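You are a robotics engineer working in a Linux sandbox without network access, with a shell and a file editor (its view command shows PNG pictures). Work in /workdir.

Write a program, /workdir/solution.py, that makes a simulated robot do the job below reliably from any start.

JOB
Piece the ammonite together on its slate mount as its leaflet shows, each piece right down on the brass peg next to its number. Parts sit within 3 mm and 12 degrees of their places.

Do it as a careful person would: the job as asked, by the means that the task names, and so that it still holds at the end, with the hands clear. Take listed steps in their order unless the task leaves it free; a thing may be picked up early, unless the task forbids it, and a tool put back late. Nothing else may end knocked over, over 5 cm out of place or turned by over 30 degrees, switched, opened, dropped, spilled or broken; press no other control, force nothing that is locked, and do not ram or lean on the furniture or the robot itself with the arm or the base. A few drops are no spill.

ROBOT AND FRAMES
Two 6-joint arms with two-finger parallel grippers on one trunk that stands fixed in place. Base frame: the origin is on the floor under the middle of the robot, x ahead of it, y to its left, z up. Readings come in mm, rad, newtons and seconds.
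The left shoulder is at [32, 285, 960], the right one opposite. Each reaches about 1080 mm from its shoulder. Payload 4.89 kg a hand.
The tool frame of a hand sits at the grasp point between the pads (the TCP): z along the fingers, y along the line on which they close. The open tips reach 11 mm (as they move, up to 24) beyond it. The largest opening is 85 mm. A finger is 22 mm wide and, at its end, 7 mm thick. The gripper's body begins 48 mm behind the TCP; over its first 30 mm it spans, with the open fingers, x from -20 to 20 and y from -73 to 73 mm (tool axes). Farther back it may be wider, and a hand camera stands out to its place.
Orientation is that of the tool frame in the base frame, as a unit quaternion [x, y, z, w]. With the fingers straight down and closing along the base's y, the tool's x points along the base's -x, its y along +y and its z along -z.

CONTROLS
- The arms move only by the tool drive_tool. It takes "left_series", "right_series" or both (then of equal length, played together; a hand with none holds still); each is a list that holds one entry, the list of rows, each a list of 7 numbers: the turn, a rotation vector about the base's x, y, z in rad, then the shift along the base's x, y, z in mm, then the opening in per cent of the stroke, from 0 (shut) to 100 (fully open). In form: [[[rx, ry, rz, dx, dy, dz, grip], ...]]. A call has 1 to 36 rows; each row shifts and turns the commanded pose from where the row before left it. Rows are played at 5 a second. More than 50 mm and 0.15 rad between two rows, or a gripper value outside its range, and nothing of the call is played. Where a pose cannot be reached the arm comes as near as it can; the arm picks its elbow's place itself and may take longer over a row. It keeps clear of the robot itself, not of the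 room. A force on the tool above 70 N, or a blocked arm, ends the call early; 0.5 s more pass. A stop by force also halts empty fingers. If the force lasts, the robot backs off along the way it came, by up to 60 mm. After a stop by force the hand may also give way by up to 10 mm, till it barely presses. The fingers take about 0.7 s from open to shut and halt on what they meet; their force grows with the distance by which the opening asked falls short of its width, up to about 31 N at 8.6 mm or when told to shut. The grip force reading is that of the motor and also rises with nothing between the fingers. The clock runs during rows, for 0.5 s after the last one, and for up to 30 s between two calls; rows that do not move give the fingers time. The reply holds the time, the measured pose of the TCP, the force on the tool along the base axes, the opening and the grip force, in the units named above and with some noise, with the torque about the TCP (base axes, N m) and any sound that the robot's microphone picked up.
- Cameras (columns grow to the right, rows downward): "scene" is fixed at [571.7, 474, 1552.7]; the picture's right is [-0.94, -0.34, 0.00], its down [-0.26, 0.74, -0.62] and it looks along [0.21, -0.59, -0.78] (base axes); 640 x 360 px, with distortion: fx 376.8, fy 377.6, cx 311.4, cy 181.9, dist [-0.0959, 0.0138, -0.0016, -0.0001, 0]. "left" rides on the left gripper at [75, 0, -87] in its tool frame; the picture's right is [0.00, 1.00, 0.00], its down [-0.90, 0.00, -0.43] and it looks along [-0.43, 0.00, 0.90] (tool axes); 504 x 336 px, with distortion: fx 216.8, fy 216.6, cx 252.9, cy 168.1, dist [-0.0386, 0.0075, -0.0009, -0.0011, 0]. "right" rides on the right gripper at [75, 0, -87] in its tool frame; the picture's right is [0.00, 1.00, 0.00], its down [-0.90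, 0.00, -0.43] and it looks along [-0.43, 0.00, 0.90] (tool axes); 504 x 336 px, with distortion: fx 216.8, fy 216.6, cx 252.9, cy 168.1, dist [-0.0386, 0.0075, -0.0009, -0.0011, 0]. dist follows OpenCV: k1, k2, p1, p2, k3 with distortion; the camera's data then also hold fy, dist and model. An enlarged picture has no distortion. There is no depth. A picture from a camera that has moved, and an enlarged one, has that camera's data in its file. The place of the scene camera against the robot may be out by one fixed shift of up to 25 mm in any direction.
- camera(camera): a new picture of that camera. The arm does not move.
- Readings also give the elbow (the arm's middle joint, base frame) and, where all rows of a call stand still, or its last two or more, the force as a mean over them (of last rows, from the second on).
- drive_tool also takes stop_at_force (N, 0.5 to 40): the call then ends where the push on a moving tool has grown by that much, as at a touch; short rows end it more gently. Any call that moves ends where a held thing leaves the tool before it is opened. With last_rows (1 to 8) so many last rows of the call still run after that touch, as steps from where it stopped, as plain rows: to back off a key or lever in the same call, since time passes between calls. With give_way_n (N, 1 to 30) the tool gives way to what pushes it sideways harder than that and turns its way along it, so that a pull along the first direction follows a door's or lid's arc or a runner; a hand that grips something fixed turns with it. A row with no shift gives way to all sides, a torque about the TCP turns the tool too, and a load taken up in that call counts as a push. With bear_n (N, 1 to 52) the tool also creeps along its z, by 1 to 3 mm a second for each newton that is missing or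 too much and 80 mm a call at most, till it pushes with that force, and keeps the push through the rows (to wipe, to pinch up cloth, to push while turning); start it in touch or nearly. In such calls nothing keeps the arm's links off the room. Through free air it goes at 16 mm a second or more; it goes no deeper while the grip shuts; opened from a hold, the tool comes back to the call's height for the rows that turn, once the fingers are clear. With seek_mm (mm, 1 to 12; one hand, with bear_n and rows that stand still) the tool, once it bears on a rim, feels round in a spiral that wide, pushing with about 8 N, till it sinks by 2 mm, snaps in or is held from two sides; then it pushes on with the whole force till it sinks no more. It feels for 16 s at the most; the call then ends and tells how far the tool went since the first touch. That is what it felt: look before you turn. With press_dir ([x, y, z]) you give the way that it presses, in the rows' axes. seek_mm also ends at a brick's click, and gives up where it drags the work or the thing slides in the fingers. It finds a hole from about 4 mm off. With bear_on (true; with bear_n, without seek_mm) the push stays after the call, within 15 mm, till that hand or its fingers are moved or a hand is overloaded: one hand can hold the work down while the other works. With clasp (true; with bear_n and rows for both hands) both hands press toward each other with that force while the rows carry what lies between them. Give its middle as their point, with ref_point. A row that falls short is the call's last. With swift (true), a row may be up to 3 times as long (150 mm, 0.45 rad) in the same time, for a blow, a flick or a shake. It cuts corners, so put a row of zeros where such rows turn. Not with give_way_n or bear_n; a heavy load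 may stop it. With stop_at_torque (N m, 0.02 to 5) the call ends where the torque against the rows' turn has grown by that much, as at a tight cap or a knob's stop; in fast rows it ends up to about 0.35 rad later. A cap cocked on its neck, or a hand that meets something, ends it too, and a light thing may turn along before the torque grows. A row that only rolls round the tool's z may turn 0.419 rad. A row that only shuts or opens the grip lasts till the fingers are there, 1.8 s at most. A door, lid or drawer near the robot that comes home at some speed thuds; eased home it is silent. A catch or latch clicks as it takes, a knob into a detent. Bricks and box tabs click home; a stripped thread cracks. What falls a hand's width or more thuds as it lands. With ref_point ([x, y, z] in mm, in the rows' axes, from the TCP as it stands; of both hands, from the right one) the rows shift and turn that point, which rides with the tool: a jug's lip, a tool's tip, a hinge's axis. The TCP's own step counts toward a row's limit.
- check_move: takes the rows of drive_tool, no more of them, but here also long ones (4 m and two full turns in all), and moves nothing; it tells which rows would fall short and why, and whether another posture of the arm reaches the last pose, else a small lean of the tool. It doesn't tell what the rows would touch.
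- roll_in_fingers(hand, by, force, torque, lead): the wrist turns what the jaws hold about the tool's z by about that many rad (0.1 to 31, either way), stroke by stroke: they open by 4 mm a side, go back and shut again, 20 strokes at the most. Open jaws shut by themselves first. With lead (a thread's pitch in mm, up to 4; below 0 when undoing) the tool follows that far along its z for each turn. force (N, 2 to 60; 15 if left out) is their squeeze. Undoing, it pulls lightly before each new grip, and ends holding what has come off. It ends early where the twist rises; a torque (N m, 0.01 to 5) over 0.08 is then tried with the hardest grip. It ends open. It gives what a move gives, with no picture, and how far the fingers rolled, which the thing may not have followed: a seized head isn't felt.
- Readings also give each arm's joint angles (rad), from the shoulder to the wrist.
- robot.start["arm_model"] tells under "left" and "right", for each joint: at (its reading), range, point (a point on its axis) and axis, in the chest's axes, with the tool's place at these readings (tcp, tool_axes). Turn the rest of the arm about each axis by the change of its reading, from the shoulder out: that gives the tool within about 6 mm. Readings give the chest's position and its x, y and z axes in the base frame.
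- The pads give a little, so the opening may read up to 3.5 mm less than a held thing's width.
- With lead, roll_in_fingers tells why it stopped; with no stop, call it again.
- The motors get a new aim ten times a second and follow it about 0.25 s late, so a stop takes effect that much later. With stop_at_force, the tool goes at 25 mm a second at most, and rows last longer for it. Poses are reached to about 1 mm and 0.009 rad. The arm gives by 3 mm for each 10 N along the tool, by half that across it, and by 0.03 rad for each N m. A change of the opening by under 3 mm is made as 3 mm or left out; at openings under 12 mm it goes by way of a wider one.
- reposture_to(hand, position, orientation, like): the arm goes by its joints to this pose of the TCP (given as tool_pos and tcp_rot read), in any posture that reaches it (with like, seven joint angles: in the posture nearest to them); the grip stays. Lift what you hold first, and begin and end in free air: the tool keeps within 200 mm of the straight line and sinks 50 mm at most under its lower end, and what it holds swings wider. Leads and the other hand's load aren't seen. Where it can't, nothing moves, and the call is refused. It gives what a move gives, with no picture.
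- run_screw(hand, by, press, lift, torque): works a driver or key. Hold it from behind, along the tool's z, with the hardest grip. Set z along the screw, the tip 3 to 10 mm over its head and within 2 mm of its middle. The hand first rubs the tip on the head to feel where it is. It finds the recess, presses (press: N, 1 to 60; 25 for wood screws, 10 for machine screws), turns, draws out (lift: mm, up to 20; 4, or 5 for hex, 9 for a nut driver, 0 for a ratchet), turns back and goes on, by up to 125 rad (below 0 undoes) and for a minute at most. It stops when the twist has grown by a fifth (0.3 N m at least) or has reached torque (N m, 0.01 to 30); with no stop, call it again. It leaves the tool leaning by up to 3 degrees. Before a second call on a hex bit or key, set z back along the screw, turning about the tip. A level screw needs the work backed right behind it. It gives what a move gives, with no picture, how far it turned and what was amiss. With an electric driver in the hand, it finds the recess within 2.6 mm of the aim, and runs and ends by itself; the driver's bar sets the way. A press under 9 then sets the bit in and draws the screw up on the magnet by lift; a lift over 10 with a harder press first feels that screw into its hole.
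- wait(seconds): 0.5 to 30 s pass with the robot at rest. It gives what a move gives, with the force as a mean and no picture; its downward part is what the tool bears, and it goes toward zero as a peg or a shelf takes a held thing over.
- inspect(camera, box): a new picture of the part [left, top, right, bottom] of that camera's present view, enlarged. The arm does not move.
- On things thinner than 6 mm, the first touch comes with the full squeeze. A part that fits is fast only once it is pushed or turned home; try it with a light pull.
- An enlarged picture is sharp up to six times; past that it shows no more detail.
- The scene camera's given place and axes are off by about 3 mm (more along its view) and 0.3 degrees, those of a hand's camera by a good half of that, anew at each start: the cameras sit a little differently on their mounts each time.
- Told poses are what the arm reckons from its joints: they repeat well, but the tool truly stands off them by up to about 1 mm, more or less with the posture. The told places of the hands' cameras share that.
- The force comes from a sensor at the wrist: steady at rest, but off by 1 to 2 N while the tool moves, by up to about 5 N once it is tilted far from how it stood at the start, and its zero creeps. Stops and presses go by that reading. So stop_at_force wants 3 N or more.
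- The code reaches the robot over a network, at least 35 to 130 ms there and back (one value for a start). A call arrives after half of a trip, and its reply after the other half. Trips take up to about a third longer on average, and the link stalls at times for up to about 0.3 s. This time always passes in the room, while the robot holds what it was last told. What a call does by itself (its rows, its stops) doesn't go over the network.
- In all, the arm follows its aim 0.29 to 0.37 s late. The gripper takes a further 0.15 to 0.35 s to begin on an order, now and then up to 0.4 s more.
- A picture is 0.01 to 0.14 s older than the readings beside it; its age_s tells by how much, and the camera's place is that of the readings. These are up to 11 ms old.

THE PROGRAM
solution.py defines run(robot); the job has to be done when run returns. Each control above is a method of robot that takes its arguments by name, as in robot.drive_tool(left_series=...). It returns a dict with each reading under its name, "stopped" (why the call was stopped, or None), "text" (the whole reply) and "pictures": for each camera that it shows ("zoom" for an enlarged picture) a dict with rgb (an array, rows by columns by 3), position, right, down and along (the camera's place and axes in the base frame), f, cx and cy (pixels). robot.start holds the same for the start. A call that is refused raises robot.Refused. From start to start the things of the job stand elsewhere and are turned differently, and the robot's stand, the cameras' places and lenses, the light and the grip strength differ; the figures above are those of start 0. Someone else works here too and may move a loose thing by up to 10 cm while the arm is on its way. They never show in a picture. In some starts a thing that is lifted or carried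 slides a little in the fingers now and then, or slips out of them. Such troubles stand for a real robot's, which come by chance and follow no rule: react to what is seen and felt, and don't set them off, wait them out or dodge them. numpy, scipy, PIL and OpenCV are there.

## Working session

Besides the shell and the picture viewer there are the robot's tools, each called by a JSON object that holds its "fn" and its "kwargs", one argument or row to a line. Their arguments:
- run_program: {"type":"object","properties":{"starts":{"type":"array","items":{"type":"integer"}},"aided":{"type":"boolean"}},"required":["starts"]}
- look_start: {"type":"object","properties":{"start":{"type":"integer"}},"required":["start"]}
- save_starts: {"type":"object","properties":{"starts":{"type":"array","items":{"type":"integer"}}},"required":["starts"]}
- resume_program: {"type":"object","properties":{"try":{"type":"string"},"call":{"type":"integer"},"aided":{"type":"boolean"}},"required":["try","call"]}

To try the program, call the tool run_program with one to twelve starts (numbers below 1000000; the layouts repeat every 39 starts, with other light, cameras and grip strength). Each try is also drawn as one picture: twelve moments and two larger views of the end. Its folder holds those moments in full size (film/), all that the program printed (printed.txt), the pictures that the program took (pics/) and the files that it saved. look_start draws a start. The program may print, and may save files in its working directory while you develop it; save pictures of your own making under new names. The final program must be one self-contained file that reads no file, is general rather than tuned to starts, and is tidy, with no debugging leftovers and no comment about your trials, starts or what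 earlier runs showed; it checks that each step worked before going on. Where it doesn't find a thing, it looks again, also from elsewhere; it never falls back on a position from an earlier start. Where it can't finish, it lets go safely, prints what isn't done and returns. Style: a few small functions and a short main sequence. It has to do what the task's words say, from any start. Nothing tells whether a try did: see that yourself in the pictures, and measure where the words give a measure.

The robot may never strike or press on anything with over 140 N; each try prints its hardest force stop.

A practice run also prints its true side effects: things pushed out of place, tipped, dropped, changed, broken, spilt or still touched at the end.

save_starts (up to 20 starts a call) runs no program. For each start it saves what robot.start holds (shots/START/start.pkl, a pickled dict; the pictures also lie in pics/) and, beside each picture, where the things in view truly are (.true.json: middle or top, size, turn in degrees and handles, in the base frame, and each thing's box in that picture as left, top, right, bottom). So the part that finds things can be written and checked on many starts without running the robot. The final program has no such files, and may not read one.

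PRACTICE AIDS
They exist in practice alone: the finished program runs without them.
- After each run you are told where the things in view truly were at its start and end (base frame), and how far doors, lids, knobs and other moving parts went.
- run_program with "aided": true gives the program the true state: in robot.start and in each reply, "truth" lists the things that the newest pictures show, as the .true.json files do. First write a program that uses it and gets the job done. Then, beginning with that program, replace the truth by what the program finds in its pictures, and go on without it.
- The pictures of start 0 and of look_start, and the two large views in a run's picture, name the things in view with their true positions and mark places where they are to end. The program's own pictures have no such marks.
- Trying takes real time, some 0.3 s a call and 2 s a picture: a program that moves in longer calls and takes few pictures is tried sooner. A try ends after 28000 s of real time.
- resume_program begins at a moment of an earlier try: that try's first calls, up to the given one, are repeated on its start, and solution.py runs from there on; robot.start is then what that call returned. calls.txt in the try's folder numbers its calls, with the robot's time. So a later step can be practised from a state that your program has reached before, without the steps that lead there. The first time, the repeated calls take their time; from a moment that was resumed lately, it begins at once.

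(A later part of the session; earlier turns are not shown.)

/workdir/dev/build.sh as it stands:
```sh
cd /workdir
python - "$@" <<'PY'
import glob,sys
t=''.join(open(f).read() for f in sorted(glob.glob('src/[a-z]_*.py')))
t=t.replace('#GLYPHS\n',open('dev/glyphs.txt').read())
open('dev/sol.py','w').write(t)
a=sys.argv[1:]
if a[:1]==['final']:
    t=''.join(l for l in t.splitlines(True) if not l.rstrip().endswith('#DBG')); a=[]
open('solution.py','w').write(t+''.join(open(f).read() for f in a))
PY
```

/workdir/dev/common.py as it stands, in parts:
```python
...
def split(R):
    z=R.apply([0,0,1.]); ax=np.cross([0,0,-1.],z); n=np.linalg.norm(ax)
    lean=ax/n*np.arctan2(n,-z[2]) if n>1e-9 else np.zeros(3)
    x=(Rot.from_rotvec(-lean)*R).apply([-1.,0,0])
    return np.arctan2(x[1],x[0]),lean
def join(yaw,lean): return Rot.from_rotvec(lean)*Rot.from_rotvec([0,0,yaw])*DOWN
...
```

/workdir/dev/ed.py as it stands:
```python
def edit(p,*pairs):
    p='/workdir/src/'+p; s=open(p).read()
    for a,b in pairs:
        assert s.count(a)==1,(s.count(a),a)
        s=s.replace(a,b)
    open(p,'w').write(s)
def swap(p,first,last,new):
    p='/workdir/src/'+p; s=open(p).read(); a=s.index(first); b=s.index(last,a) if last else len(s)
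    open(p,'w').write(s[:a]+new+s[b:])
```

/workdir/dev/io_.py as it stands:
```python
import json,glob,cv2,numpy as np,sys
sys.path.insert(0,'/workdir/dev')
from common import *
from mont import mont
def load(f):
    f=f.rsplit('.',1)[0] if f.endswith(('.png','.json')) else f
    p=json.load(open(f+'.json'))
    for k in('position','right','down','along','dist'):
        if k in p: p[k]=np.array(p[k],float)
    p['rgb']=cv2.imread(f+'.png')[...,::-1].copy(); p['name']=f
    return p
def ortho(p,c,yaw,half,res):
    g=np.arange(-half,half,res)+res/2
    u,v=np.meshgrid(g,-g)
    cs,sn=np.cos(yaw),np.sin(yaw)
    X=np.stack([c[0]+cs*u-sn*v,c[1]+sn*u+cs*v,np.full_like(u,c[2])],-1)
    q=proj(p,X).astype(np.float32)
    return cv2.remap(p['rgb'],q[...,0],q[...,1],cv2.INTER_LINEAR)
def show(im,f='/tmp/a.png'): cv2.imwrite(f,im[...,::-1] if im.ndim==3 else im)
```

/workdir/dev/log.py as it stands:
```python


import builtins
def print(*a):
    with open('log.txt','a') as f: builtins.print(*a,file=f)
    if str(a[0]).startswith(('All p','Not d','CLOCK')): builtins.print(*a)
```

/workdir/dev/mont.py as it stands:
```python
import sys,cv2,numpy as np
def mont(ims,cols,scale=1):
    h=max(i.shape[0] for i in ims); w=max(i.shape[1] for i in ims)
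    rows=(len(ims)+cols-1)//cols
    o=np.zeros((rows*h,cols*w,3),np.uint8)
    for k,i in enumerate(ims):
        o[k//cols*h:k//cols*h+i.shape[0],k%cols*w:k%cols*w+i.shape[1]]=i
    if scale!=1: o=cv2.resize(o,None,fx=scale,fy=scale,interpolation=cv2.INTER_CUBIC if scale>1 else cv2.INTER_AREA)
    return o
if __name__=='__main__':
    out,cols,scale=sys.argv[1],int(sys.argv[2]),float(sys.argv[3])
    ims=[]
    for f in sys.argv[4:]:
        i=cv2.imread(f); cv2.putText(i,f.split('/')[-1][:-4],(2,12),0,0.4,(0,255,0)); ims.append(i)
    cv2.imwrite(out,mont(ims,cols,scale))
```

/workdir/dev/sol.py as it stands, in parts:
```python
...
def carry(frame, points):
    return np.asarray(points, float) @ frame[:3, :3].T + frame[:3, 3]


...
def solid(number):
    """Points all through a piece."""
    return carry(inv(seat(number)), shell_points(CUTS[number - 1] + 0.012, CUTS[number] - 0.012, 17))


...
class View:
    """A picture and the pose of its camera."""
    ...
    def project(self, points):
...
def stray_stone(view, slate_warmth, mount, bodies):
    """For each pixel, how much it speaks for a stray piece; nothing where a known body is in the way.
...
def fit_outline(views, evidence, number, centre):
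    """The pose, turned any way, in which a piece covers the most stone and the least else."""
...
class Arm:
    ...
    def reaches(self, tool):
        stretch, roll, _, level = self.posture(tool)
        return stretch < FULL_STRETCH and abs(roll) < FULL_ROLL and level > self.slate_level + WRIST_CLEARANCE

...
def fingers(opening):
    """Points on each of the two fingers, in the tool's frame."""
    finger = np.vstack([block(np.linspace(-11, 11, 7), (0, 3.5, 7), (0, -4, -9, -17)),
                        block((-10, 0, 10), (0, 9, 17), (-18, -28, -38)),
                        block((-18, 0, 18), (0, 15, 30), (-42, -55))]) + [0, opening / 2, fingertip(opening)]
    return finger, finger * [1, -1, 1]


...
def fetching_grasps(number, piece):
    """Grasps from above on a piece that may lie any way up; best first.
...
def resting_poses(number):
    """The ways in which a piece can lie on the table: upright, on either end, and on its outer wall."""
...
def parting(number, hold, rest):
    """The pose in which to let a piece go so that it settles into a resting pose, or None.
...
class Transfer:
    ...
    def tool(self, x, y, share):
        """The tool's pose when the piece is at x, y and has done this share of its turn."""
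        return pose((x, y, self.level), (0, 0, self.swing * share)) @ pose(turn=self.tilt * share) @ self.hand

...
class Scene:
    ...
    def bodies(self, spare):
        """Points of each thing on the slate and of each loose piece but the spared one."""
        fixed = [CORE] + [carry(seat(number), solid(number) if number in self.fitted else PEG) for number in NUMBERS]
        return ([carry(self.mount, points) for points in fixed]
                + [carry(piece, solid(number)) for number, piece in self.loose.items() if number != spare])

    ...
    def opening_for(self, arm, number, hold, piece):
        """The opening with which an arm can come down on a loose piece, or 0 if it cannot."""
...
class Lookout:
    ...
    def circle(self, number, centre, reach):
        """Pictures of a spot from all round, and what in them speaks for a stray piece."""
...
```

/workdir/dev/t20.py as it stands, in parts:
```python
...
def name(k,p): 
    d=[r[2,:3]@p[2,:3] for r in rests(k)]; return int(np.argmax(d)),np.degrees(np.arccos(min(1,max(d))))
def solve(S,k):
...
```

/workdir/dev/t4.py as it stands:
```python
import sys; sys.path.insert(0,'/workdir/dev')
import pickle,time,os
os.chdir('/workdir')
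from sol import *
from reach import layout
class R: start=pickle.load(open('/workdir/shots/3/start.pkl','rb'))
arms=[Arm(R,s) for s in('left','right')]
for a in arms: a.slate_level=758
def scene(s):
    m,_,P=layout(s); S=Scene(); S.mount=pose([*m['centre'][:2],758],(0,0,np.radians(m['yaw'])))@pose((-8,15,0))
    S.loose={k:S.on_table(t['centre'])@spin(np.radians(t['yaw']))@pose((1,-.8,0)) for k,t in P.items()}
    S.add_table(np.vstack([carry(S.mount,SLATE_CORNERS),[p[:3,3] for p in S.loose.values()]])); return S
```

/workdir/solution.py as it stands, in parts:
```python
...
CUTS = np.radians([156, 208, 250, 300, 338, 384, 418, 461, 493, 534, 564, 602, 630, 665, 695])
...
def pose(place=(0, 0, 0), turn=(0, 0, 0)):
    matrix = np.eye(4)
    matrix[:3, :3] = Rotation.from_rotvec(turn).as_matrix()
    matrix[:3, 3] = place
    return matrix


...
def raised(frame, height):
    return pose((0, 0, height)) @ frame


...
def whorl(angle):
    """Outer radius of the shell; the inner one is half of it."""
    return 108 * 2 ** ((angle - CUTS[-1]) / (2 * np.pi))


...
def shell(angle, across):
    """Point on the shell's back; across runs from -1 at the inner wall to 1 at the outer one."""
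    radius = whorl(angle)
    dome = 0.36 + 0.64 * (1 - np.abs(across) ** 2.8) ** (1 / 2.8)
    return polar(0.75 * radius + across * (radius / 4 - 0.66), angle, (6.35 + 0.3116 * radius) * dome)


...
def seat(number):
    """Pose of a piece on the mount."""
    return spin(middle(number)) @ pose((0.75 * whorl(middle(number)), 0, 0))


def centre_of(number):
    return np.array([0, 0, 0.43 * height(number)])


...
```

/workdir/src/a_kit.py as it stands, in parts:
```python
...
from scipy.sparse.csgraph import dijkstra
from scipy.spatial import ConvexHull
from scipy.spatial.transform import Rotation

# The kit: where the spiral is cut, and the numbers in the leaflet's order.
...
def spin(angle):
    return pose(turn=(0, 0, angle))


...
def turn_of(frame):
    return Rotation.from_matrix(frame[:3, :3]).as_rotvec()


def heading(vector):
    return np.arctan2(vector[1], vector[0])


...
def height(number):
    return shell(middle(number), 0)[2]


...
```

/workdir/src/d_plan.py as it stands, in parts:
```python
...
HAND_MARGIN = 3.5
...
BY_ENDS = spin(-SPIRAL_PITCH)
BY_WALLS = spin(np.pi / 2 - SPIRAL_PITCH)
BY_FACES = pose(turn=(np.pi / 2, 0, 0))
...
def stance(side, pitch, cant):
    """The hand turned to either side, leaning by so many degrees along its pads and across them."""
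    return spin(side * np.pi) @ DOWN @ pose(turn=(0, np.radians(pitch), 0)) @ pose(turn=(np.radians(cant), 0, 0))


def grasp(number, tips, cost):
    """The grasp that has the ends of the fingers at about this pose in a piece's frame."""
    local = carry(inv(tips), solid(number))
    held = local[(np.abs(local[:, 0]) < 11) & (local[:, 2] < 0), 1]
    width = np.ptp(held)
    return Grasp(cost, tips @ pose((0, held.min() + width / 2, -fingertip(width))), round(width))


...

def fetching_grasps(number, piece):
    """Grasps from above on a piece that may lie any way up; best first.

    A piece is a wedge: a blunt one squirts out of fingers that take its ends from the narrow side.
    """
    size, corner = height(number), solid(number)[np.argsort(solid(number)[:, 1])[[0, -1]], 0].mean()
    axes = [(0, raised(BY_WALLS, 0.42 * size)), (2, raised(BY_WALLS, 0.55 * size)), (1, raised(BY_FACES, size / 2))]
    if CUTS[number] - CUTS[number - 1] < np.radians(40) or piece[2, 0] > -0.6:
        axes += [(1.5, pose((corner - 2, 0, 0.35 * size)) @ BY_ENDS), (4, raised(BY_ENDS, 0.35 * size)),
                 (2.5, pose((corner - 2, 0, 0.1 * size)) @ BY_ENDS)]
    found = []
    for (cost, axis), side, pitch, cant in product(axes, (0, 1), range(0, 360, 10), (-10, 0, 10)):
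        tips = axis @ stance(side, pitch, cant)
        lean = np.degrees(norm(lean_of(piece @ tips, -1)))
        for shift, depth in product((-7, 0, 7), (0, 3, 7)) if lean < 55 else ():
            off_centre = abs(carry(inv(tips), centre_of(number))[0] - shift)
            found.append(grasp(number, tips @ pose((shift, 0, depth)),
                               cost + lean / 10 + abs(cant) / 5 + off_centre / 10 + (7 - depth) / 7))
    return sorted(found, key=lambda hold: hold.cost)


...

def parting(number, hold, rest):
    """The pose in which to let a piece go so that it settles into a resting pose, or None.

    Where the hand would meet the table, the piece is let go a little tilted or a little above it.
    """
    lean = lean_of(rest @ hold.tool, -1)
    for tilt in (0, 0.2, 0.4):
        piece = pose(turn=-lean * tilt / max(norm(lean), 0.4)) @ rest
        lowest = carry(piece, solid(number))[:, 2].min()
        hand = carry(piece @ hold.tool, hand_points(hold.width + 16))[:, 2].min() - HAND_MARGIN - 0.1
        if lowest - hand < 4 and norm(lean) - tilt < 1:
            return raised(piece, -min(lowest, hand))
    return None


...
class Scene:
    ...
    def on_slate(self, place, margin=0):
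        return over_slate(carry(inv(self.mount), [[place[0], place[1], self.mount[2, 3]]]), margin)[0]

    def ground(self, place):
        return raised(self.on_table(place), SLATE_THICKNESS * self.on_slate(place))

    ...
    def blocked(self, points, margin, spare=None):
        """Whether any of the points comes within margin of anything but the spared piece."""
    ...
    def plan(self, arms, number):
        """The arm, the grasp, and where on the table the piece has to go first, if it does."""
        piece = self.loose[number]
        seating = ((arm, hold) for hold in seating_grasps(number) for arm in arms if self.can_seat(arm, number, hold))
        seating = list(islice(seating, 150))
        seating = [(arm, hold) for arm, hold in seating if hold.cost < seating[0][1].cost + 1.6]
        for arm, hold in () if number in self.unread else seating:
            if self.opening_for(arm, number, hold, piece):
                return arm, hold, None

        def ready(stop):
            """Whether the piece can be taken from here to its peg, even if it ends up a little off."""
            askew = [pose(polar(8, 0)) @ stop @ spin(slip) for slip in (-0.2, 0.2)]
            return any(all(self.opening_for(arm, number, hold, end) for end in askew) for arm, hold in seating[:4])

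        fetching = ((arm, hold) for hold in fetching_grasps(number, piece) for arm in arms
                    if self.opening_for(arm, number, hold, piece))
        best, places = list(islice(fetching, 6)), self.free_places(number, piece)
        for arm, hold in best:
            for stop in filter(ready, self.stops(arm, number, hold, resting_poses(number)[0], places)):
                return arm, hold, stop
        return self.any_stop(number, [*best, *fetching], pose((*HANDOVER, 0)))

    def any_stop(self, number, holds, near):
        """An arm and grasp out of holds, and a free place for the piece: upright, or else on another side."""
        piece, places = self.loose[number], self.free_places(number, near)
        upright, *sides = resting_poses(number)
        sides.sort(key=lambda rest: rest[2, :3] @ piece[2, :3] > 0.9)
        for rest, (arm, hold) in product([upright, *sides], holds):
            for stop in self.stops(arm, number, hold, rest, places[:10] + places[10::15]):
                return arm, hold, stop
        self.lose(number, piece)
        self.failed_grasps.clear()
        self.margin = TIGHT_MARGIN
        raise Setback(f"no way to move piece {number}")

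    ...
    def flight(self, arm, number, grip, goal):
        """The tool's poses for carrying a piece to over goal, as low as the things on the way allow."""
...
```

```bash
cd /workdir; P=runs/023_start34/pics; python dev/mont.py /tmp/m.png 3 1 $P/352_zoom.png $P/414_zoom.png $P/417_zoom.png $P/419_zoom.png $P/421_zoom.png $P/423_zoom.png $P/425_zoom.png $P/427_zoom.png $P/303_zoom.png; cat dev/t20.py; cat dev/t21.py; sed -n 350,361p runs/023_start34/calls.txt
```

```text
from t4 import *
names=['up','endA','endB','wall','back']
def rests(k):
    R=resting_poses(k); turn=pose(turn=(np.pi,0,0))@pose(-centre_of(k)); return R+[raised(turn,-carry(turn,solid(k))[:,2].min())]
def name(k,p): 
    d=[r[2,:3]@p[2,:3] for r in rests(k)]; return int(np.argmax(d)),np.degrees(np.arccos(min(1,max(d))))
def solve(S,k):
    out=[]
    for i in range(5):
        t=time.time()
        try: a,h,st=S.plan(arms,k)
        except Setback as e: out.append(f'FAIL {time.time()-t:.0f}s'); break
        if st is None: out.append('seat'); break
        a.tool=S.loose[k]@h.tool; a.width=h.width
        path=S.flight(a,k,h.tool,st); bad=sum(not a.reaches(p) for p in path)
        j,ang=name(k,st)
        out.append(f'{a.side[0]} c{h.cost:.1f} {names[j]}+{ang:.0f} {time.time()-t:.0f}s'+(f' BAD{bad}' if bad else ''))
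        r=rests(k)[j]; S.loose[k]=S.ground(st[:3,3])@spin(heading((st@inv(r))[:3,0]))@r; S.unread=set() if j==0 else {k}
    else: out.append('LOOP')
    return ' > '.join(out)
if __name__=='__main__':
    rng=np.random.default_rng(int(sys.argv[1]))
    for n in range(int(sys.argv[2])):
        s=rng.integers(0,29); S=scene(s); k=int(rng.choice([1,1,2,2,3,3,4,5,6,7,8,9,10,11,12,13,14])); j=int(rng.choice([0,0,1,1,2,2,3,4]))
        S.fitted=set(range(1,k)); [S.loose.pop(i,None) for i in range(1,k+1)]
        while 1:
            at=S.mount[:3,3]+[rng.uniform(-190,190),rng.uniform(-260,260),0]
            p=S.ground(at)@spin(rng.uniform(0,7))@rests(k)[j]
            pts=carry(raised(p,4),solid(k))
            if not S.blocked(pts,2,k) and (S.blocked(carry(raised(p,16),solid(k))*[1,1,0]+[0,0,p[2,3]*0+S.ground(at)[2,3]+16],15,k) or rng.random()<.1 or S.on_slate(at)): break
        S.loose[k]=p; S.unread={k} if j else set()
        print(s,k,names[j],p[:3,3].round(),'slate' if S.on_slate(at) else 'table',solve(S,k),flush=True)
from t20 import *
rng=np.random.default_rng(0)
for k in map(int,sys.argv[1:]):
  for j in (3,3,3,2,2):
    S=scene(9); S.fitted=set(range(1,k)); [S.loose.pop(i,None) for i in range(1,k+1)]; S.loose.pop(14,None)
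    S.loose[k]=S.on_table((690,-20))@spin(rng.uniform(0,7))@pose(turn=rng.normal(0,.02,3))@rests(k)[j]; S.unread={k}
    print(k,names[j],solve(S,k),flush=True)
350 634.7 s drive_tool
351 634.8 s inspect
352 639.9 s drive_tool
353 640.0 s inspect
354 643.4 s drive_tool
355 643.5 s inspect
356 646.9 s drive_tool
357 647.0 s inspect
358 649.4 s drive_tool
359 649.5 s inspect
360 653.0 s drive_tool
361 653.1 s inspect
```

View /tmp/m.png

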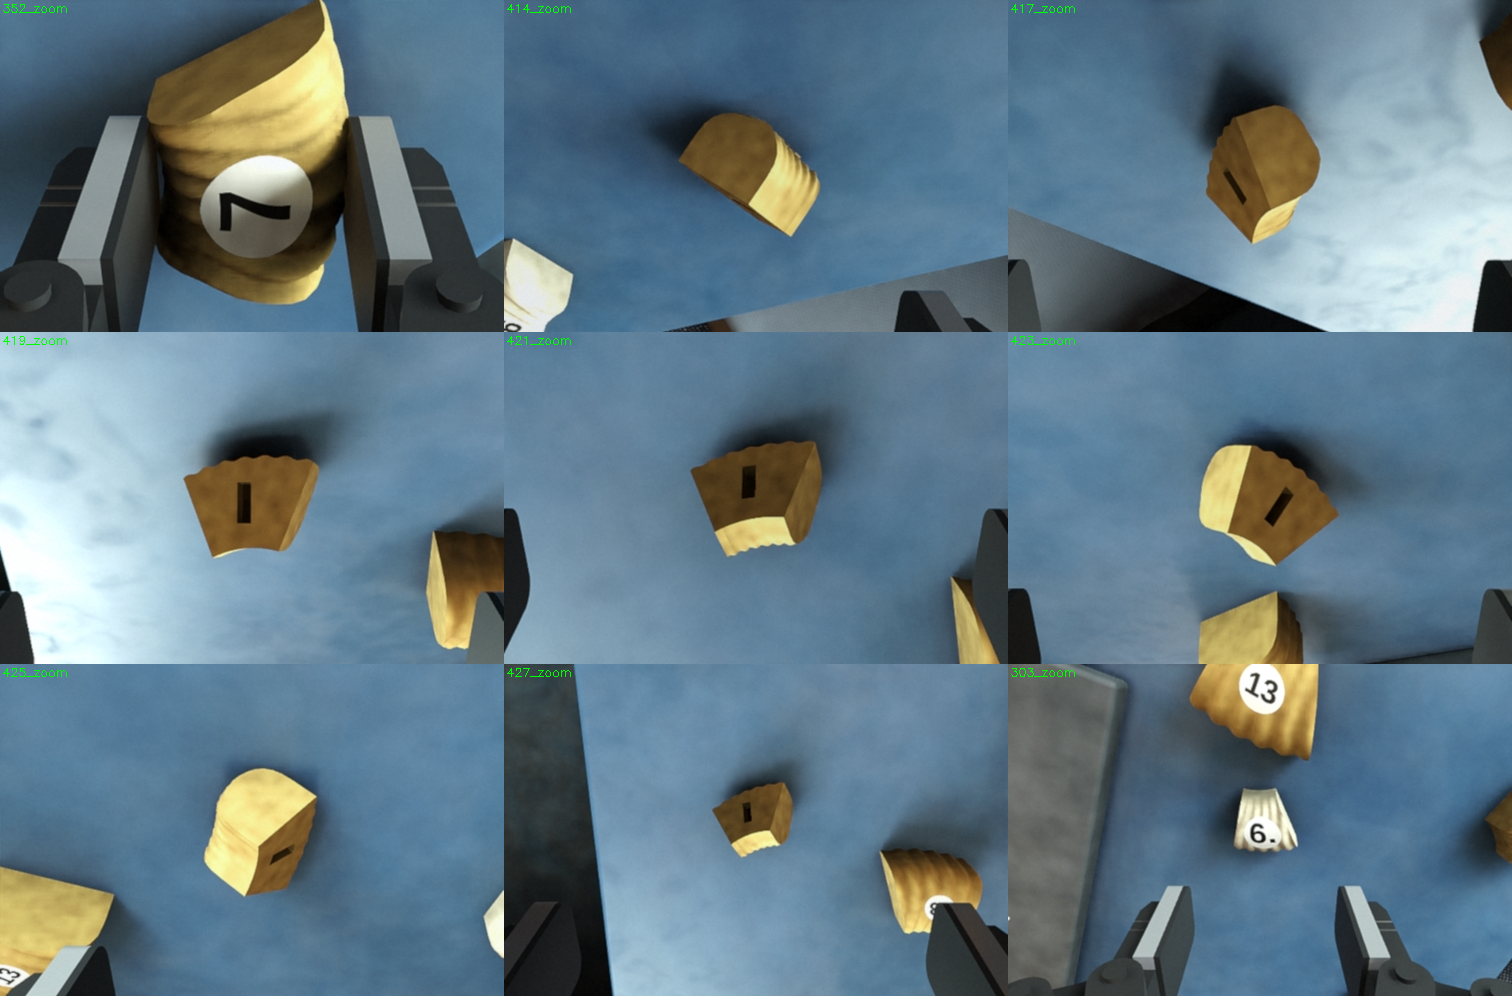

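```bash
cd /workdir; export OMP_NUM_THREADS=1 OPENBLAS_NUM_THREADS=1; cat > dev/t35.py <<'E'
from t20 import *
from io_ import load,mont
S=scene(34); k=7; S.fitted=set(range(1,7)); [S.loose.pop(i) for i in range(1,8)]
views=[View(load(f'runs/023_start34/pics/{n}_zoom.png')) for n in (414,417,419,421,423,425)]
mounting=arms[1].mounting
ev=[stray_stone(v,-0.01,S.mount,S.bodies(k)+[carry(v.told@inv(mounting),f) for f in fingers(85)]) for v in views]
p=fit_outline(views,ev,k,np.array([886,-294,756.]))
print(p.round(2),name(k,p),carry(p,solid(k))[:,2].min()); pickle.dump(p,open('/tmp/p34.pkl','wb'))
ims=[]
for v in views:
    im=v.rgb[...,::-1].astype(np.uint8).copy()
    for q in v.project(carry(p,solid(k)[:289])): cv2.circle(im,tuple(int(a) for a in q),1,(0,0,255))
    ims.append(im)
cv2.imwrite('/tmp/m.png',mont(ims,3,1))
S.loose[k]=p; S.unread={k}
for m in (3.5,1):
    S.margin=m
    H=[(a,h) for h in fetching_grasps(k,p) for a in arms if S.opening_for(a,k,h,p)]
    print(m,len(fetching_grasps(k,p)),len(H),Counter((a.side,h.width) for a,h in H))
    for a,h in H[:8]: print('  ',a.side,round(h.cost,1),h.width,h.tool[:3,1].round(2),(p@h.tool)[:3,2].round(2),[parting(k,h,r) is not None for r in resting_poses(k)])
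print(solve(S,k))
E
cd dev; python t35.py
```

```text
  outline [(-58818, 0), (-58817, 1), (-58791, 1), (-58780, 0)]
[[-5.9000e-01 -3.3000e-01  7.4000e-01  8.7558e+02]
 [-1.1000e-01  9.4000e-01  3.3000e-01 -3.0079e+02]
 [-8.0000e-01  1.2000e-01 -5.9000e-01  7.6165e+02]
 [ 0.0000e+00  0.0000e+00  0.0000e+00  1.0000e+00]] (3, np.float64(29.918680385425283)) 738.0401249688109
3.5 882 0 Counter()
1 882 0 Counter()
FAIL 1s
```

View /tmp/m.png

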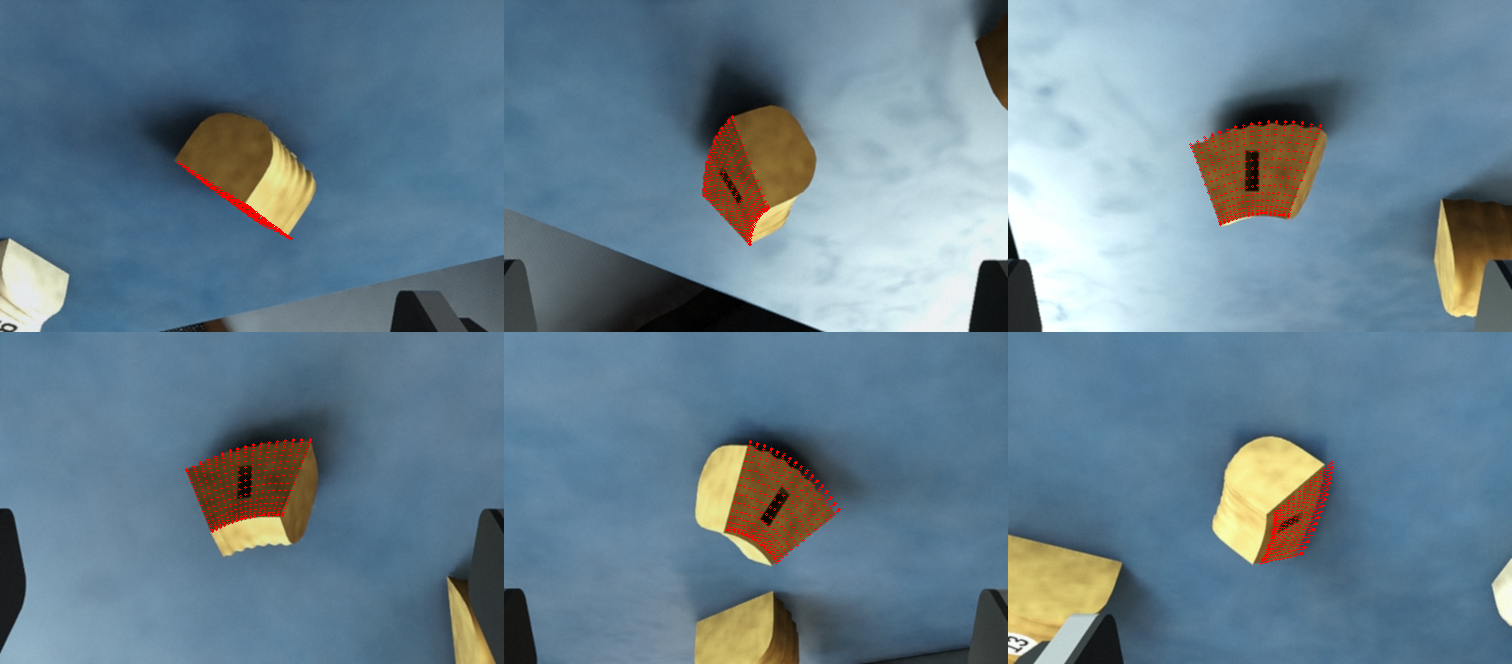

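```bash
cd /workdir; export OMP_NUM_THREADS=1 OPENBLAS_NUM_THREADS=1; cp solution.py dev/sol_023.py; rm -rf dev/src_023; cp -r src dev/src_023; cat > dev/t36.py <<'E'
from t4 import *
def lying(k,up):
    t=pose(turn=Rotation.align_vectors([(0,0,1)],[up])[0].as_rotvec())@pose(-centre_of(k)); return raised(t,-carry(t,solid(k))[:,2].min())
def com(k):
    a,c=np.meshgrid(np.linspace(CUTS[k-1],CUTS[k],60),np.linspace(-1,1,60)); p=shell(a,c).reshape(-1,3); w=p[:,2]*np.hypot(p[:,0],p[:,1])*whorl(a).ravel()
    return carry(inv(seat(k)),(p*[1,1,.5]*w[:,None]).sum(0)/w.sum())
def settle(k,up):
    """roll down to a local minimum of the centre's height"""
    P=solid(k)-com(k); u=np.array(up,float)/norm(up); rng=np.random.default_rng(0)
    for s in (.06,.02,.005):
        while 1:
            U=u+s*rng.normal(size=(60,3)).clip(-1,1); U/=norm(U,axis=1,keepdims=True); h=(-P@U.T).max(0)
            if h.min()>=(-P@u).max()-1e-4: break
            u=U[h.argmin()]
    return u
if __name__=='__main__':
    rng=np.random.default_rng(0)
    for k in (1,2,3,5,7,9,10,12,14):
        U=[settle(k,u) for u in rng.normal(size=(150,3))]; G=[]
        for u in U:
            for g in G:
                if g[0]@u>.97: g[1]+=1; break
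            else: G.append([u,1])
        print(k,com(k).round(1),[(tuple(float(x) for x in g[0].round(2)),g[1]) for g in sorted(G,key=lambda g:-g[1])])
E
cd dev; python t36.py
```

```text
1 [-0.1  0.9  8.8] [((-0.99, 0.14, -0.04), 50), ((0.0, 0.0, 1.0), 29), ((0.99, -0.1, -0.04), 24), ((-0.0, 0.05, -1.0), 21), ((0.43, 0.9, -0.0), 13), ((0.43, -0.9, -0.0), 10), ((-0.57, 0.11, -0.81), 2), ((0.81, -0.05, -0.58), 1)]
2 [0.3 0.6 9.3] [((-0.99, 0.13, -0.04), 39), ((-0.0, 0.0, 1.0), 36), ((-0.02, 0.05, -1.0), 23), ((0.35, -0.94, -0.0), 19), ((0.35, 0.94, 0.0), 16), ((0.99, -0.1, -0.04), 12), ((-0.56, 0.1, -0.82), 4), ((0.79, -0.05, -0.61), 1)]
3 [-0.   1.   9.9] [((-0.99, 0.14, -0.05), 50), ((0.0, 0.0, 1.0), 35), ((-0.02, 0.05, -1.0), 31), ((0.99, -0.1, -0.04), 13), ((0.41, -0.91, -0.0), 12), ((0.41, 0.91, 0.0), 9)]
5 [ 0.2  1.  11.2] [((-0.02, 0.05, -1.0), 39), ((-0.99, 0.13, -0.05), 36), ((-0.0, -0.0, 1.0), 22), ((0.38, 0.93, 0.0), 22), ((0.99, -0.1, -0.04), 18), ((0.38, -0.92, 0.0), 11), ((-0.74, 0.12, -0.67), 1), ((0.85, -0.06, -0.52), 1)]
7 [ 0.4  1.  12.5] [((0.0, -0.0, 1.0), 42), ((-0.02, 0.05, -1.0), 36), ((-0.99, 0.13, -0.05), 30), ((0.99, -0.1, -0.05), 13), ((0.36, -0.93, -0.0), 12), ((0.36, 0.93, 0.0), 11), ((-0.72, 0.12, -0.68), 5), ((0.9, -0.07, -0.44), 1)]
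9 [ 0.6  1.1 13.9] [((-0.02, 0.05, -1.0), 38), ((-0.99, 0.13, -0.05), 29), ((-0.0, -0.0, 1.0), 24), ((0.97, -0.09, -0.23), 20), ((0.34, -0.94, 0.0), 20), ((0.34, 0.94, -0.0), 14), ((-0.87, 0.13, -0.47), 4), ((-0.7, 0.12, -0.7), 1)]
10 [ 1.2  0.6 14.7] [((0.0, 0.0, 1.0), 38), ((0.25, -0.97, -0.0), 32), ((-0.02, 0.05, -1.0), 25), ((0.25, 0.97, -0.0), 25), ((-0.99, 0.13, -0.05), 18), ((0.99, -0.1, -0.05), 4), ((-0.87, 0.12, -0.48), 4), ((-0.7, 0.11, -0.71), 4)]
12 [ 1.5  0.6 16.3] [((0.0, 0.0, 1.0), 34), ((0.23, -0.97, 0.0), 33), ((0.23, 0.97, 0.0), 32), ((-0.02, 0.05, -1.0), 20), ((-0.99, 0.13, -0.05), 18), ((0.99, -0.1, -0.05), 9), ((-0.86, 0.12, -0.49), 4)]
14 [ 1.6  0.8 18.1] [((0.0, 0.0, 1.0), 37), ((-0.02, 0.05, -1.0), 24), ((0.25, 0.97, -0.0), 23), ((-0.96, 0.13, -0.26), 23), ((0.25, -0.97, -0.0), 22), ((0.99, -0.1, -0.05), 13), ((-0.86, 0.12, -0.5), 8)]
```

```bash
cd /workdir/dev; export OMP_NUM_THREADS=1 OPENBLAS_NUM_THREADS=1; python - <<'E'
from ed import edit,swap
swap('d_plan.py','def fetching_grasps','def parting','''def reaching_round(number, piece, axes, depths):
    """Poses of the fingers' ends, each with its cost, that close along these axes and come from above."""
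    for (cost, axis), side, pitch, cant in product(axes, (0, 1), range(0, 360, 10), (-10, 0, 10)):
        tips = axis @ stance(side, pitch, cant)
        lean = np.degrees(np.arccos(np.clip(-piece[2, :3] @ tips[:3, 2], -1, 1)))
        for shift, depth in product((-7, 0, 7), depths) if lean < 55 else ():
            off_centre = abs(carry(inv(tips), centre_of(number))[0] - shift)
            yield tips @ pose((shift, 0, depth)), cost + lean / 10 + abs(cant) / 5 + off_centre / 10 - depth / 7


def fetching_grasps(number, piece):
    """Grasps by the walls, the faces or the ends of a piece that may lie any way up; best first.

    A piece is a wedge: a blunt one squirts out of fingers that take its ends from the narrow side.
    """
    size, corner = height(number), solid(number)[np.argsort(solid(number)[:, 1])[[0, -1]], 0].mean()
    axes = [(0, raised(BY_WALLS, 0.42 * size)), (2, raised(BY_WALLS, 0.55 * size)), (1, raised(BY_FACES, size / 2))]
    if CUTS[number] - CUTS[number - 1] < np.radians(40) or piece[2, 0] > -0.6:
        axes += [(1.5, pose((corner - 2, 0, 0.35 * size)) @ BY_ENDS), (4, raised(BY_ENDS, 0.35 * size)),
                 (2.5, pose((corner - 2, 0, 0.1 * size)) @ BY_ENDS)]
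    found = [grasp(number, tips, cost) for tips, cost in reaching_round(number, piece, axes, (0, 3, 7))]
    return sorted(found, key=lambda hold: hold.cost)


def slipperiness(number, tips):
    """The slope down which a piece would slide or roll out of a grasp."""
    points = carry(inv(tips), solid(number))
    beyond, across = np.maximum(np.abs(points[:, 0]) - 11, points[:, 2]), points[:, 1]
    held = across[beyond < 0]
    touches = [points[(beyond < 0) & (np.abs(across - edge) < 0.3), ::2] for edge in (held.min(), held.max())]
    return (np.ptp(across[beyond < 6]) - np.ptp(held)) / 12 + cdist(*touches).min() / np.ptp(held)


def slanting_grasps(number, piece):
    """Grasps on any two opposite spots of a piece that will hold, for when it lies askew; best first."""
    level = pose(centre_of(number), -turn_of(piece))
    axes = [(0, level @ spin(yaw)) for yaw in np.radians(range(0, 180, 15))]
    rated = ((tips, cost, slipperiness(number, tips)) for tips, cost in reaching_round(number, piece, axes, (3, 6, 10)))
    found = [grasp(number, tips, cost + 15 * slope) for tips, cost, slope in rated if slope < 0.2]
    return sorted(found, key=lambda hold: hold.cost)


def resting(number, up):
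    """The pose of a piece that lies on the table with this direction of its own frame pointing up."""
    turn = pose(turn=Rotation.align_vectors([(0, 0, 1)], [up])[0].as_rotvec()) @ pose(-centre_of(number))
    return raised(turn, -carry(turn, solid(number))[:, 2].min())


def resting_poses(number):
    """The firm ways in which a piece can lie on the table: upright, on either end, and on its outer wall."""
    half = (CUTS[number] - CUTS[number - 1]) / 2
    ups = [(0, 0, 1), (np.sin(half), np.cos(half), 0), (np.sin(half), -np.cos(half), 0), (-0.98, 0.14, -0.11)]
    return [resting(number, up) for up in ups]


''')
edit('d_plan.py',
('''        fetching = ((arm, hold) for hold in fetching_grasps(number, piece) for arm in arms
                    if self.opening_for(arm, number, hold, piece))
''','''        fetching = ((arm, hold) for grasps in (fetching_grasps, slanting_grasps) for hold in grasps(number, piece)
                    for arm in arms if self.opening_for(arm, number, hold, piece))
'''),
('''        """An arm and grasp out of holds, and a free place for the piece: upright, or else on another side."""
''','''        """An arm and grasp out of holds, and a free place for the piece: upright, on another side, or as it lies."""
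'''),
('''product([upright, *sides], holds)''','''product([upright, *sides, resting(number, piece[2, :3])], holds)'''))
edit('a_kit.py',('from scipy.spatial import ConvexHull\n','from scipy.spatial import ConvexHull\nfrom scipy.spatial.distance import cdist\n'))
E
cd /workdir; bash dev/build.sh dev/log.py; cat > dev/t37.py <<'E'
from t4 import *
UPS={'up':(0,0,1),'endA':None,'endB':None,'wall':(-.99,.13,-.05),'inner':(.99,-.1,-.05),'back':(-.02,.05,-1),'shoulder':(-.8,.12,-.59),'shoulder2':(-.6,.11,-.79),'inshoulder':(.85,-.06,-.52)}
def lying(k,up):
    t=pose(turn=Rotation.align_vectors([(0,0,1)],[up])[0].as_rotvec())@pose(-centre_of(k)); return raised(t,-carry(t,solid(k))[:,2].min())
def rests(k):
    half=(CUTS[k]-CUTS[k-1])/2; U=dict(UPS,endA=(np.sin(half),np.cos(half),0),endB=(np.sin(half),-np.cos(half),0))
    return {n:lying(k,u) for n,u in U.items()}
def name(k,p):
    R=rests(k); n=max(R,key=lambda n:R[n][2,:3]@p[2,:3]); return n,np.degrees(np.arccos(min(1,R[n][2,:3]@p[2,:3])))
def kind(h):
    y=h.tool[:3,1]
    for n,a in(('walls',BY_WALLS),('faces',BY_FACES),('ends',BY_ENDS)):
        if abs(y@a[:3,1])>.98: return n
    return 'slant'+str(y.round(1).tolist()).replace(' ','')
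def solve(S,k,rng):
    out=[]; fails=0
    for i in range(7):
        t=time.time(); p=S.loose[k]; U=set(S.unread)
        try: a,h,st=S.plan(arms,k)
        except Setback as e:
            fails+=1; S.loose[k]=p
            if fails>1: out.append(f'FAIL {time.time()-t:.0f}s'); break
            out.append('tight'); continue
        if st is None: out.append('seat'); break
        S.margin=HAND_MARGIN
        a.tool=p@h.tool; a.width=h.width
        path=S.flight(a,k,h.tool,st); bad=sum(not a.reaches(q) for q in path)
        j,ang=name(k,st)
        out.append(f'{a.side[0]} {kind(h)} c{h.cost:.1f} {j}+{ang:.0f} {time.time()-t:.0f}s'+(f' BAD{bad}' if bad else ''))
        r=rests(k)[j]; S.loose[k]=S.ground(st[:3,3])@spin(heading((st@inv(r))[:3,0]))@pose(turn=rng.normal(0,.015,3))@r; S.unread=set() if j=='up' else {k}
    else: out.append('LOOP')
    return ' > '.join(out)
def case(seed):
    rng=np.random.default_rng(seed)
    s=int(rng.integers(0,36)); S=scene(s); k=int(rng.choice([1,1,2,2,3,3,4,5,6,7,8,9,10,11,12,13,14])); j=str(rng.choice(['endA','endB','wall','wall','inner','back','shoulder','shoulder','shoulder2','inshoulder']))
    if k not in S.loose: k=max(S.loose)
    home=S.loose[k][:3,3]; S.fitted=set(range(1,k)); [S.loose.pop(i,None) for i in range(1,k+1)]
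    while 1:
        u=rng.random(); at=home*u+(1-u)*(S.mount@seat(k))[:3,3]+rng.normal(0,25,3)
        p=S.ground(at)@spin(rng.uniform(0,7))@pose(turn=rng.normal(0,.015,3))@rests(k)[j]
        if not S.blocked(carry(raised(p,3),solid(k)),1,k) and S.on_slate(at,-8)==S.on_slate(at): break
    S.loose[k]=p; S.unread={k}
    return S,k,rng,f'{seed} s{s} k{k} {j} {p[:3,3].round()} '+('slate' if S.on_slate(at) else 'table')
if __name__=='__main__':
    for seed in (range(*map(int,sys.argv[1].split(':'))) if ':' in sys.argv[1] else map(int,sys.argv[1:])):
        S,k,rng,text=case(seed); print(text,solve(S,k,rng),flush=True)
E
cd dev; python - <<'E'
from t37 import *
S=scene(34); k=7; S.fitted=set(range(1,7)); [S.loose.pop(i) for i in range(1,8)]
S.loose[k]=p=pickle.load(open('/tmp/p34.pkl','rb')); S.unread={k}
t=time.time(); G=slanting_grasps(k,p); print(len(G),time.time()-t)
H=[(a,h) for h in G for a in arms if S.opening_for(a,k,h,p)]; print(len(H),Counter(kind(h) for a,h in H).most_common(12))
print(solve(S,k,np.random.default_rng(0)))
E
(timeout 500 python t37.py 0:60 > /tmp/n1.log 2>&1 & timeout 500 python t37.py 60:120 > /tmp/n2.log 2>&1; wait); cat /tmp/n1.log /tmp/n2.log
```

```text
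1704 0.7942917346954346
496 [('ends', 71), ('slant[-0.5,-0.8,0.5]', 60), ('slant[0.5,0.8,-0.5]', 56), ('slant[0.3,-0.8,-0.5]', 39), ('slant[-0.3,0.8,0.5]', 37), ('slant[0.4,-0.6,-0.7]', 24), ('slant[-0.4,0.6,0.7]', 23), ('slant[-0.5,0.7,0.5]', 14), ('slant[0.5,-0.7,-0.5]', 14), ('slant[0.6,0.7,-0.4]', 13), ('slant[-0.6,-0.7,0.4]', 13), ('slant[-0.4,0.8,0.4]', 7)]
r slant[-0.7,0.0,0.7] c6.2 endA+23 4s > l walls c1.4 up+23 7s > seat
0 s30 k8 back [804. 121. 786.] slate l walls c-0.3 endA+23 8s > l walls c0.9 up+23 9s > seat
1 s17 k6 shoulder [ 949. -153.  762.] table r slant[-0.7,0.0,0.7] c4.5 endA+23 5s > l walls c1.0 up+23 8s > seat
2 s30 k3 endB [ 625. -228.  755.] table r walls c4.3 up+23 4s > seat
3 s29 k1 endB [ 780. -268.  753.] table r faces c6.3 endA+23 4s > l walls c2.3 up+23 5s > seat
4 s26 k14 shoulder2 [664. 159. 778.] table l walls c4.6 endA+23 14s > l walls c0.3 up+23 2s > seat
5 s24 k11 endA [707. -33. 779.] slate l walls c1.1 up+23 9s > seat
6 s16 k7 back [ 960. -124.  785.] slate r walls c0.8 endA+23 6s > l walls c1.5 up+23 8s > seat
7 s34 k8 shoulder [761. 148. 765.] table l slant[0.7,-0.0,-0.7] c4.2 endA+23 5s > l walls c1.0 up+23 9s > seat
8 s25 k3 wall [ 717. -156.  752.] table r faces c4.2 endA+23 4s > l walls c2.1 up+23 4s > seat
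9 s15 k12 inshoulder [738. 215. 772.] table l ends c4.8 up+23 10s > seat
10 s27 k14 wall [686. 177. 766.] table l ends c2.9 up+23 7s > seat
11 s4 k2 shoulder [821. 209. 757.] table l slant[0.6,-0.0,-0.8] c3.5 endA+23 4s > l walls c1.8 up+23 6s > seat
12 s22 k3 inshoulder [763. -27. 777.] slate r ends c4.3 endA+23 7s > l walls c2.1 up+23 5s > seat
13 s32 k12 shoulder2 [830. 330. 775.] table l slant[-0.7,0.4,0.6] c2.7 endA+23 9s > l walls c0.3 up+23 11s > seat
14 s5 k12 shoulder [666. 237. 772.] table l ends c8.7 up+23 13s > seat
15 s33 k9 shoulder [ 833. -124.  767.] table l slant[0.3,-0.8,-0.6] c4.3 endA+23 7s > l walls c0.6 up+23 9s > seat
16 s19 k7 shoulder2 [862.  60. 784.] slate l walls c5.7 endA+23 7s > r walls c1.4 up+23 7s > seat
17 s26 k12 endB [742.  77. 774.] slate l walls c2.3 up+23 7s > seat
18 s32 k4 wall [865. 124. 771.] slate l ends c4.6 up+23 5s > seat
19 s21 k5 wall [774.  57. 772.] slate l faces c5.9 endA+23 4s > r walls c1.5 up+23 6s > seat
20 s32 k3 wall [ 797. -165.  752.] table l faces c4.3 endA+23 4s > l walls c2.2 up+23 5s > seat
21 s10 k11 wall [809. -99. 779.] slate l ends c2.3 up+23 7s > seat
22 s27 k4 shoulder [943.  55. 759.] table r ends c5.2 wall+4 4s > r ends c4.6 up+23 5s > seat
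23 s1 k9 inner [798.   4. 779.] slate r ends c2.1 up+23 9s > seat
24 s13 k3 shoulder [ 701. -231.  758.] table r slant[0.4,0.8,-0.4] c-0.7 shoulder+7 5s > l ends c-1.0 wall+15 5s > r ends c2.6 up+23 5s > seat
25 s18 k2 shoulder2 [757.  48. 777.] slate l slant[-0.8,0.2,0.6] c3.8 endA+23 7s > l walls c1.8 up+23 5s > seat
26 s31 k6 back [876. -29. 783.] slate l walls c2.9 endA+23 7s > l walls c1.0 up+23 10s > seat
27 s0 k9 wall [ 839. -261.  759.] table r faces c3.4 endA+23 5s > l walls c0.7 up+23 10s > seat
28 s23 k12 wall [774. 309. 763.] table l ends c2.8 up+23 7s > seat
29 s33 k1 back [725.  -3. 777.] slate l walls c1.3 endA+23 8s > l walls c2.3 up+23 5s > seat
30 s3 k3 shoulder [835.  37. 776.] slate l ends c0.8 wall+4 4s > l ends c3.1 up+23 4s > seat
31 s19 k13 inner [845. -64. 785.] slate r ends c2.0 up+23 9s > seat
32 s31 k2 shoulder2 [869. 219. 759.] table l slant[-0.8,0.1,0.6] c2.4 endA+23 3s > l walls c1.9 up+23 6s > seat
33 s31 k5 wall [783. 184. 772.] slate l ends c4.5 up+23 4s > seat
34 s2 k1 endB [ 798. -152.  753.] table l walls c6.9 up+23 3s > seat
35 s3 k3 shoulder2 [ 728. -135.  760.] table r slant[-0.8,0.0,0.6] c3.9 endA+23 8s > l walls c2.3 up+23 5s > seat
36 s13 k2 inner [849. 256. 752.] table l ends c2.1 up+23 6s > seat
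37 s5 k9 shoulder [ 871. -153.  767.] table l slant[-0.5,-0.7,0.5] c4.3 endB+23 5s > l walls c3.0 up+23 6s > seat
38 s8 k6 wall [ 833. -136.  755.] table r ends c4.4 up+23 5s > seat
39 s35 k6 wall [878. -15. 773.] slate l faces c2.8 endA+23 5s > l walls c1.1 up+23 7s > seat
40 s20 k10 endA [839. 143. 756.] table l walls c1.1 up+23 6s > seat
41 s23 k14 shoulder2 [695. 206. 779.] table l walls c3.8 endA+23 11s > r walls c0.3 up+23 1s > seat
42 s3 k11 shoulder [698. -90. 770.] table r ends c6.1 up+23 11s > seat
43 s18 k9 inner [ 794. -291.  761.] table r ends c2.1 up+23 9s > seat
44 s24 k2 shoulder2 [838. 174. 759.] table l slant[-0.8,-0.0,0.6] c4.8 endA+23 4s > l walls c1.8 up+23 6s > seat
60 s6 k3 wall [731.  60. 770.] slate l faces c4.1 endA+23 5s > l walls c2.1 up+23 5s > seat
61 s15 k4 shoulder [877. 104. 777.] slate l slant[-0.6,0.1,0.8] c2.9 endA+23 6s > l walls c1.0 up+23 7s > seat
62 s16 k8 back [836. 111. 768.] table l ends c6.2 endA+23 6s > l walls c1.0 up+23 9s > seat
63 s16 k7 inshoulder [ 999. -199.  765.] table r ends c5.7 endA+23 7s > r walls c1.4 up+23 8s > seat
64 s18 k14 shoulder2 [695. 168. 779.] table l walls c4.4 endA+23 14s > l walls c0.4 up+23 13s > seat
65 s6 k1 back [722.  13. 777.] slate l walls c1.2 endA+23 8s > l walls c2.0 up+23 5s > seat
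66 s33 k13 wall [737.  -7. 783.] slate l ends c2.9 up+23 8s > seat
67 s28 k5 back [743. 131. 764.] table l ends c6.3 endA+23 11s > r walls c1.5 up+23 8s > seat
68 s17 k6 back [930. -80. 783.] slate l ends c9.0 endA+23 6s > l walls c1.7 up+23 8s > seat
69 s1 k7 shoulder [ 905. -218.  764.] table r slant[-0.7,-0.0,0.7] c8.1 endB+23 4s > l walls c3.6 up+23 5s > seat
70 s23 k4 wall [870. 150. 771.] slate l ends c4.5 up+23 5s > seat
71 s34 k3 inner [ 680. -171.  754.] table l ends c2.3 up+23 14s > seat
72 s34 k12 shoulder [740. 274. 772.] table l ends c7.9 up+23 9s > seat
73 s29 k6 shoulder [ 875. -193.  780.] slate r slant[-0.6,0.1,0.8] c3.0 endA+23 6s > l walls c1.1 up+23 7s > seat
74 s7 k13 wall [ 829. -224.  764.] table r faces c7.7 up+23 6s > seat
75 s23 k2 wall [920. 279. 751.] table l faces c4.5 endA+23 3s > r walls c1.9 up+23 4s > seat
76 s20 k11 inner [ 714. -100.  782.] slate l ends c1.8 up+23 11s > seat
77 s2 k11 shoulder [733.  69. 788.] slate r ends c5.6 up+23 10s > seat
78 s26 k5 endB [699. 135. 756.] table l walls c3.5 up+23 4s > seat
79 s3 k13 shoulder2 [1003. -101.  777.] table r slant[0.7,0.6,-0.4] c4.4 endA+23 5s > l walls c0.6 up+23 10s > seat
80 s32 k10 endA [888. 183. 755.] table l walls c0.4 up+23 2s > seat
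81 s2 k5 endA [697. 393. 756.] table l faces c3.3 wall+24 6s > l ends c4.1 up+11 5s > seat
82 s25 k14 shoulder [648. 169. 776.] table l ends c6.3 up+23 8s > seat
83 s26 k3 back [ 708. -273.  761.] table r walls c0.6 endA+23 9s > l walls c2.1 up+23 5s > seat
84 s23 k10 endB [841. 247. 755.] table l walls c3.6 up+23 4s > r walls c-0.2 up+0 21s > seat
85 s25 k1 inshoulder [ 732. -170.  757.] table l ends c5.8 up+23 8s > seat
86 s34 k8 endB [835. 103. 772.] slate l walls c3.1 up+23 4s > seat
87 s22 k7 endA [ 936. -281.  758.] table r walls c1.3 up+23 5s > seat
88 s18 k2 inshoulder [825.  74. 775.] slate l ends c5.4 up+23 8s > seat
89 s30 k7 wall [ 843. -147.  756.] table r ends c2.7 up+23 4s > seat
90 s23 k4 endA [943. 162. 771.] slate l walls c1.6 up+23 4s > seat
91 s26 k3 wall [ 665. -306.  752.] table l ends c1.9 up+23 5s > seat
92 s16 k8 inshoulder [871.  55. 784.] slate l ends c4.9 up+23 7s > seat
93 s34 k14 shoulder [723.  81. 794.] slate l faces c5.1 endA+23 12s > l walls c0.4 up+23 11s > seat
94 s1 k3 inshoulder [ 694. -148.  759.] table l ends c4.9 up+23 10s > seat
95 s16 k7 endA [ 950. -106.  776.] slate r walls c1.4 up+23 5s > seat
96 s29 k10 shoulder2 [893.  62. 771.] table l walls c5.1 endA+23 9s > l walls c0.4 up+23 10s > seat
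97 s4 k9 endA [790. -90. 759.] table l walls c0.7 up+23 7s > seat
98 s12 k14 shoulder [688.  77. 776.] table l ends c8.5 up+23 8s > seat
99 s34 k6 shoulder [ 880. -171.  762.] table r slant[-0.6,0.0,0.8] c3.6 endA+23 6s > l walls c1.0 up+23 7s > seat
100 s27 k12 endB [718. 345. 756.] table l walls c2.3 up+23 5s > seat
101 s11 k14 shoulder [676. 159. 794.] slate l walls c5.1 endA+23 10s > l walls c0.4 up+23 13s > seat
102 s15 k2 back [911. 235. 760.] table l ends c7.9 endB+23 6s > l walls c6.5 up+23 4s > seat
103 s19 k3 endA [ 696. -106.  755.] table r walls c2.8 up+23 4s > seat
```

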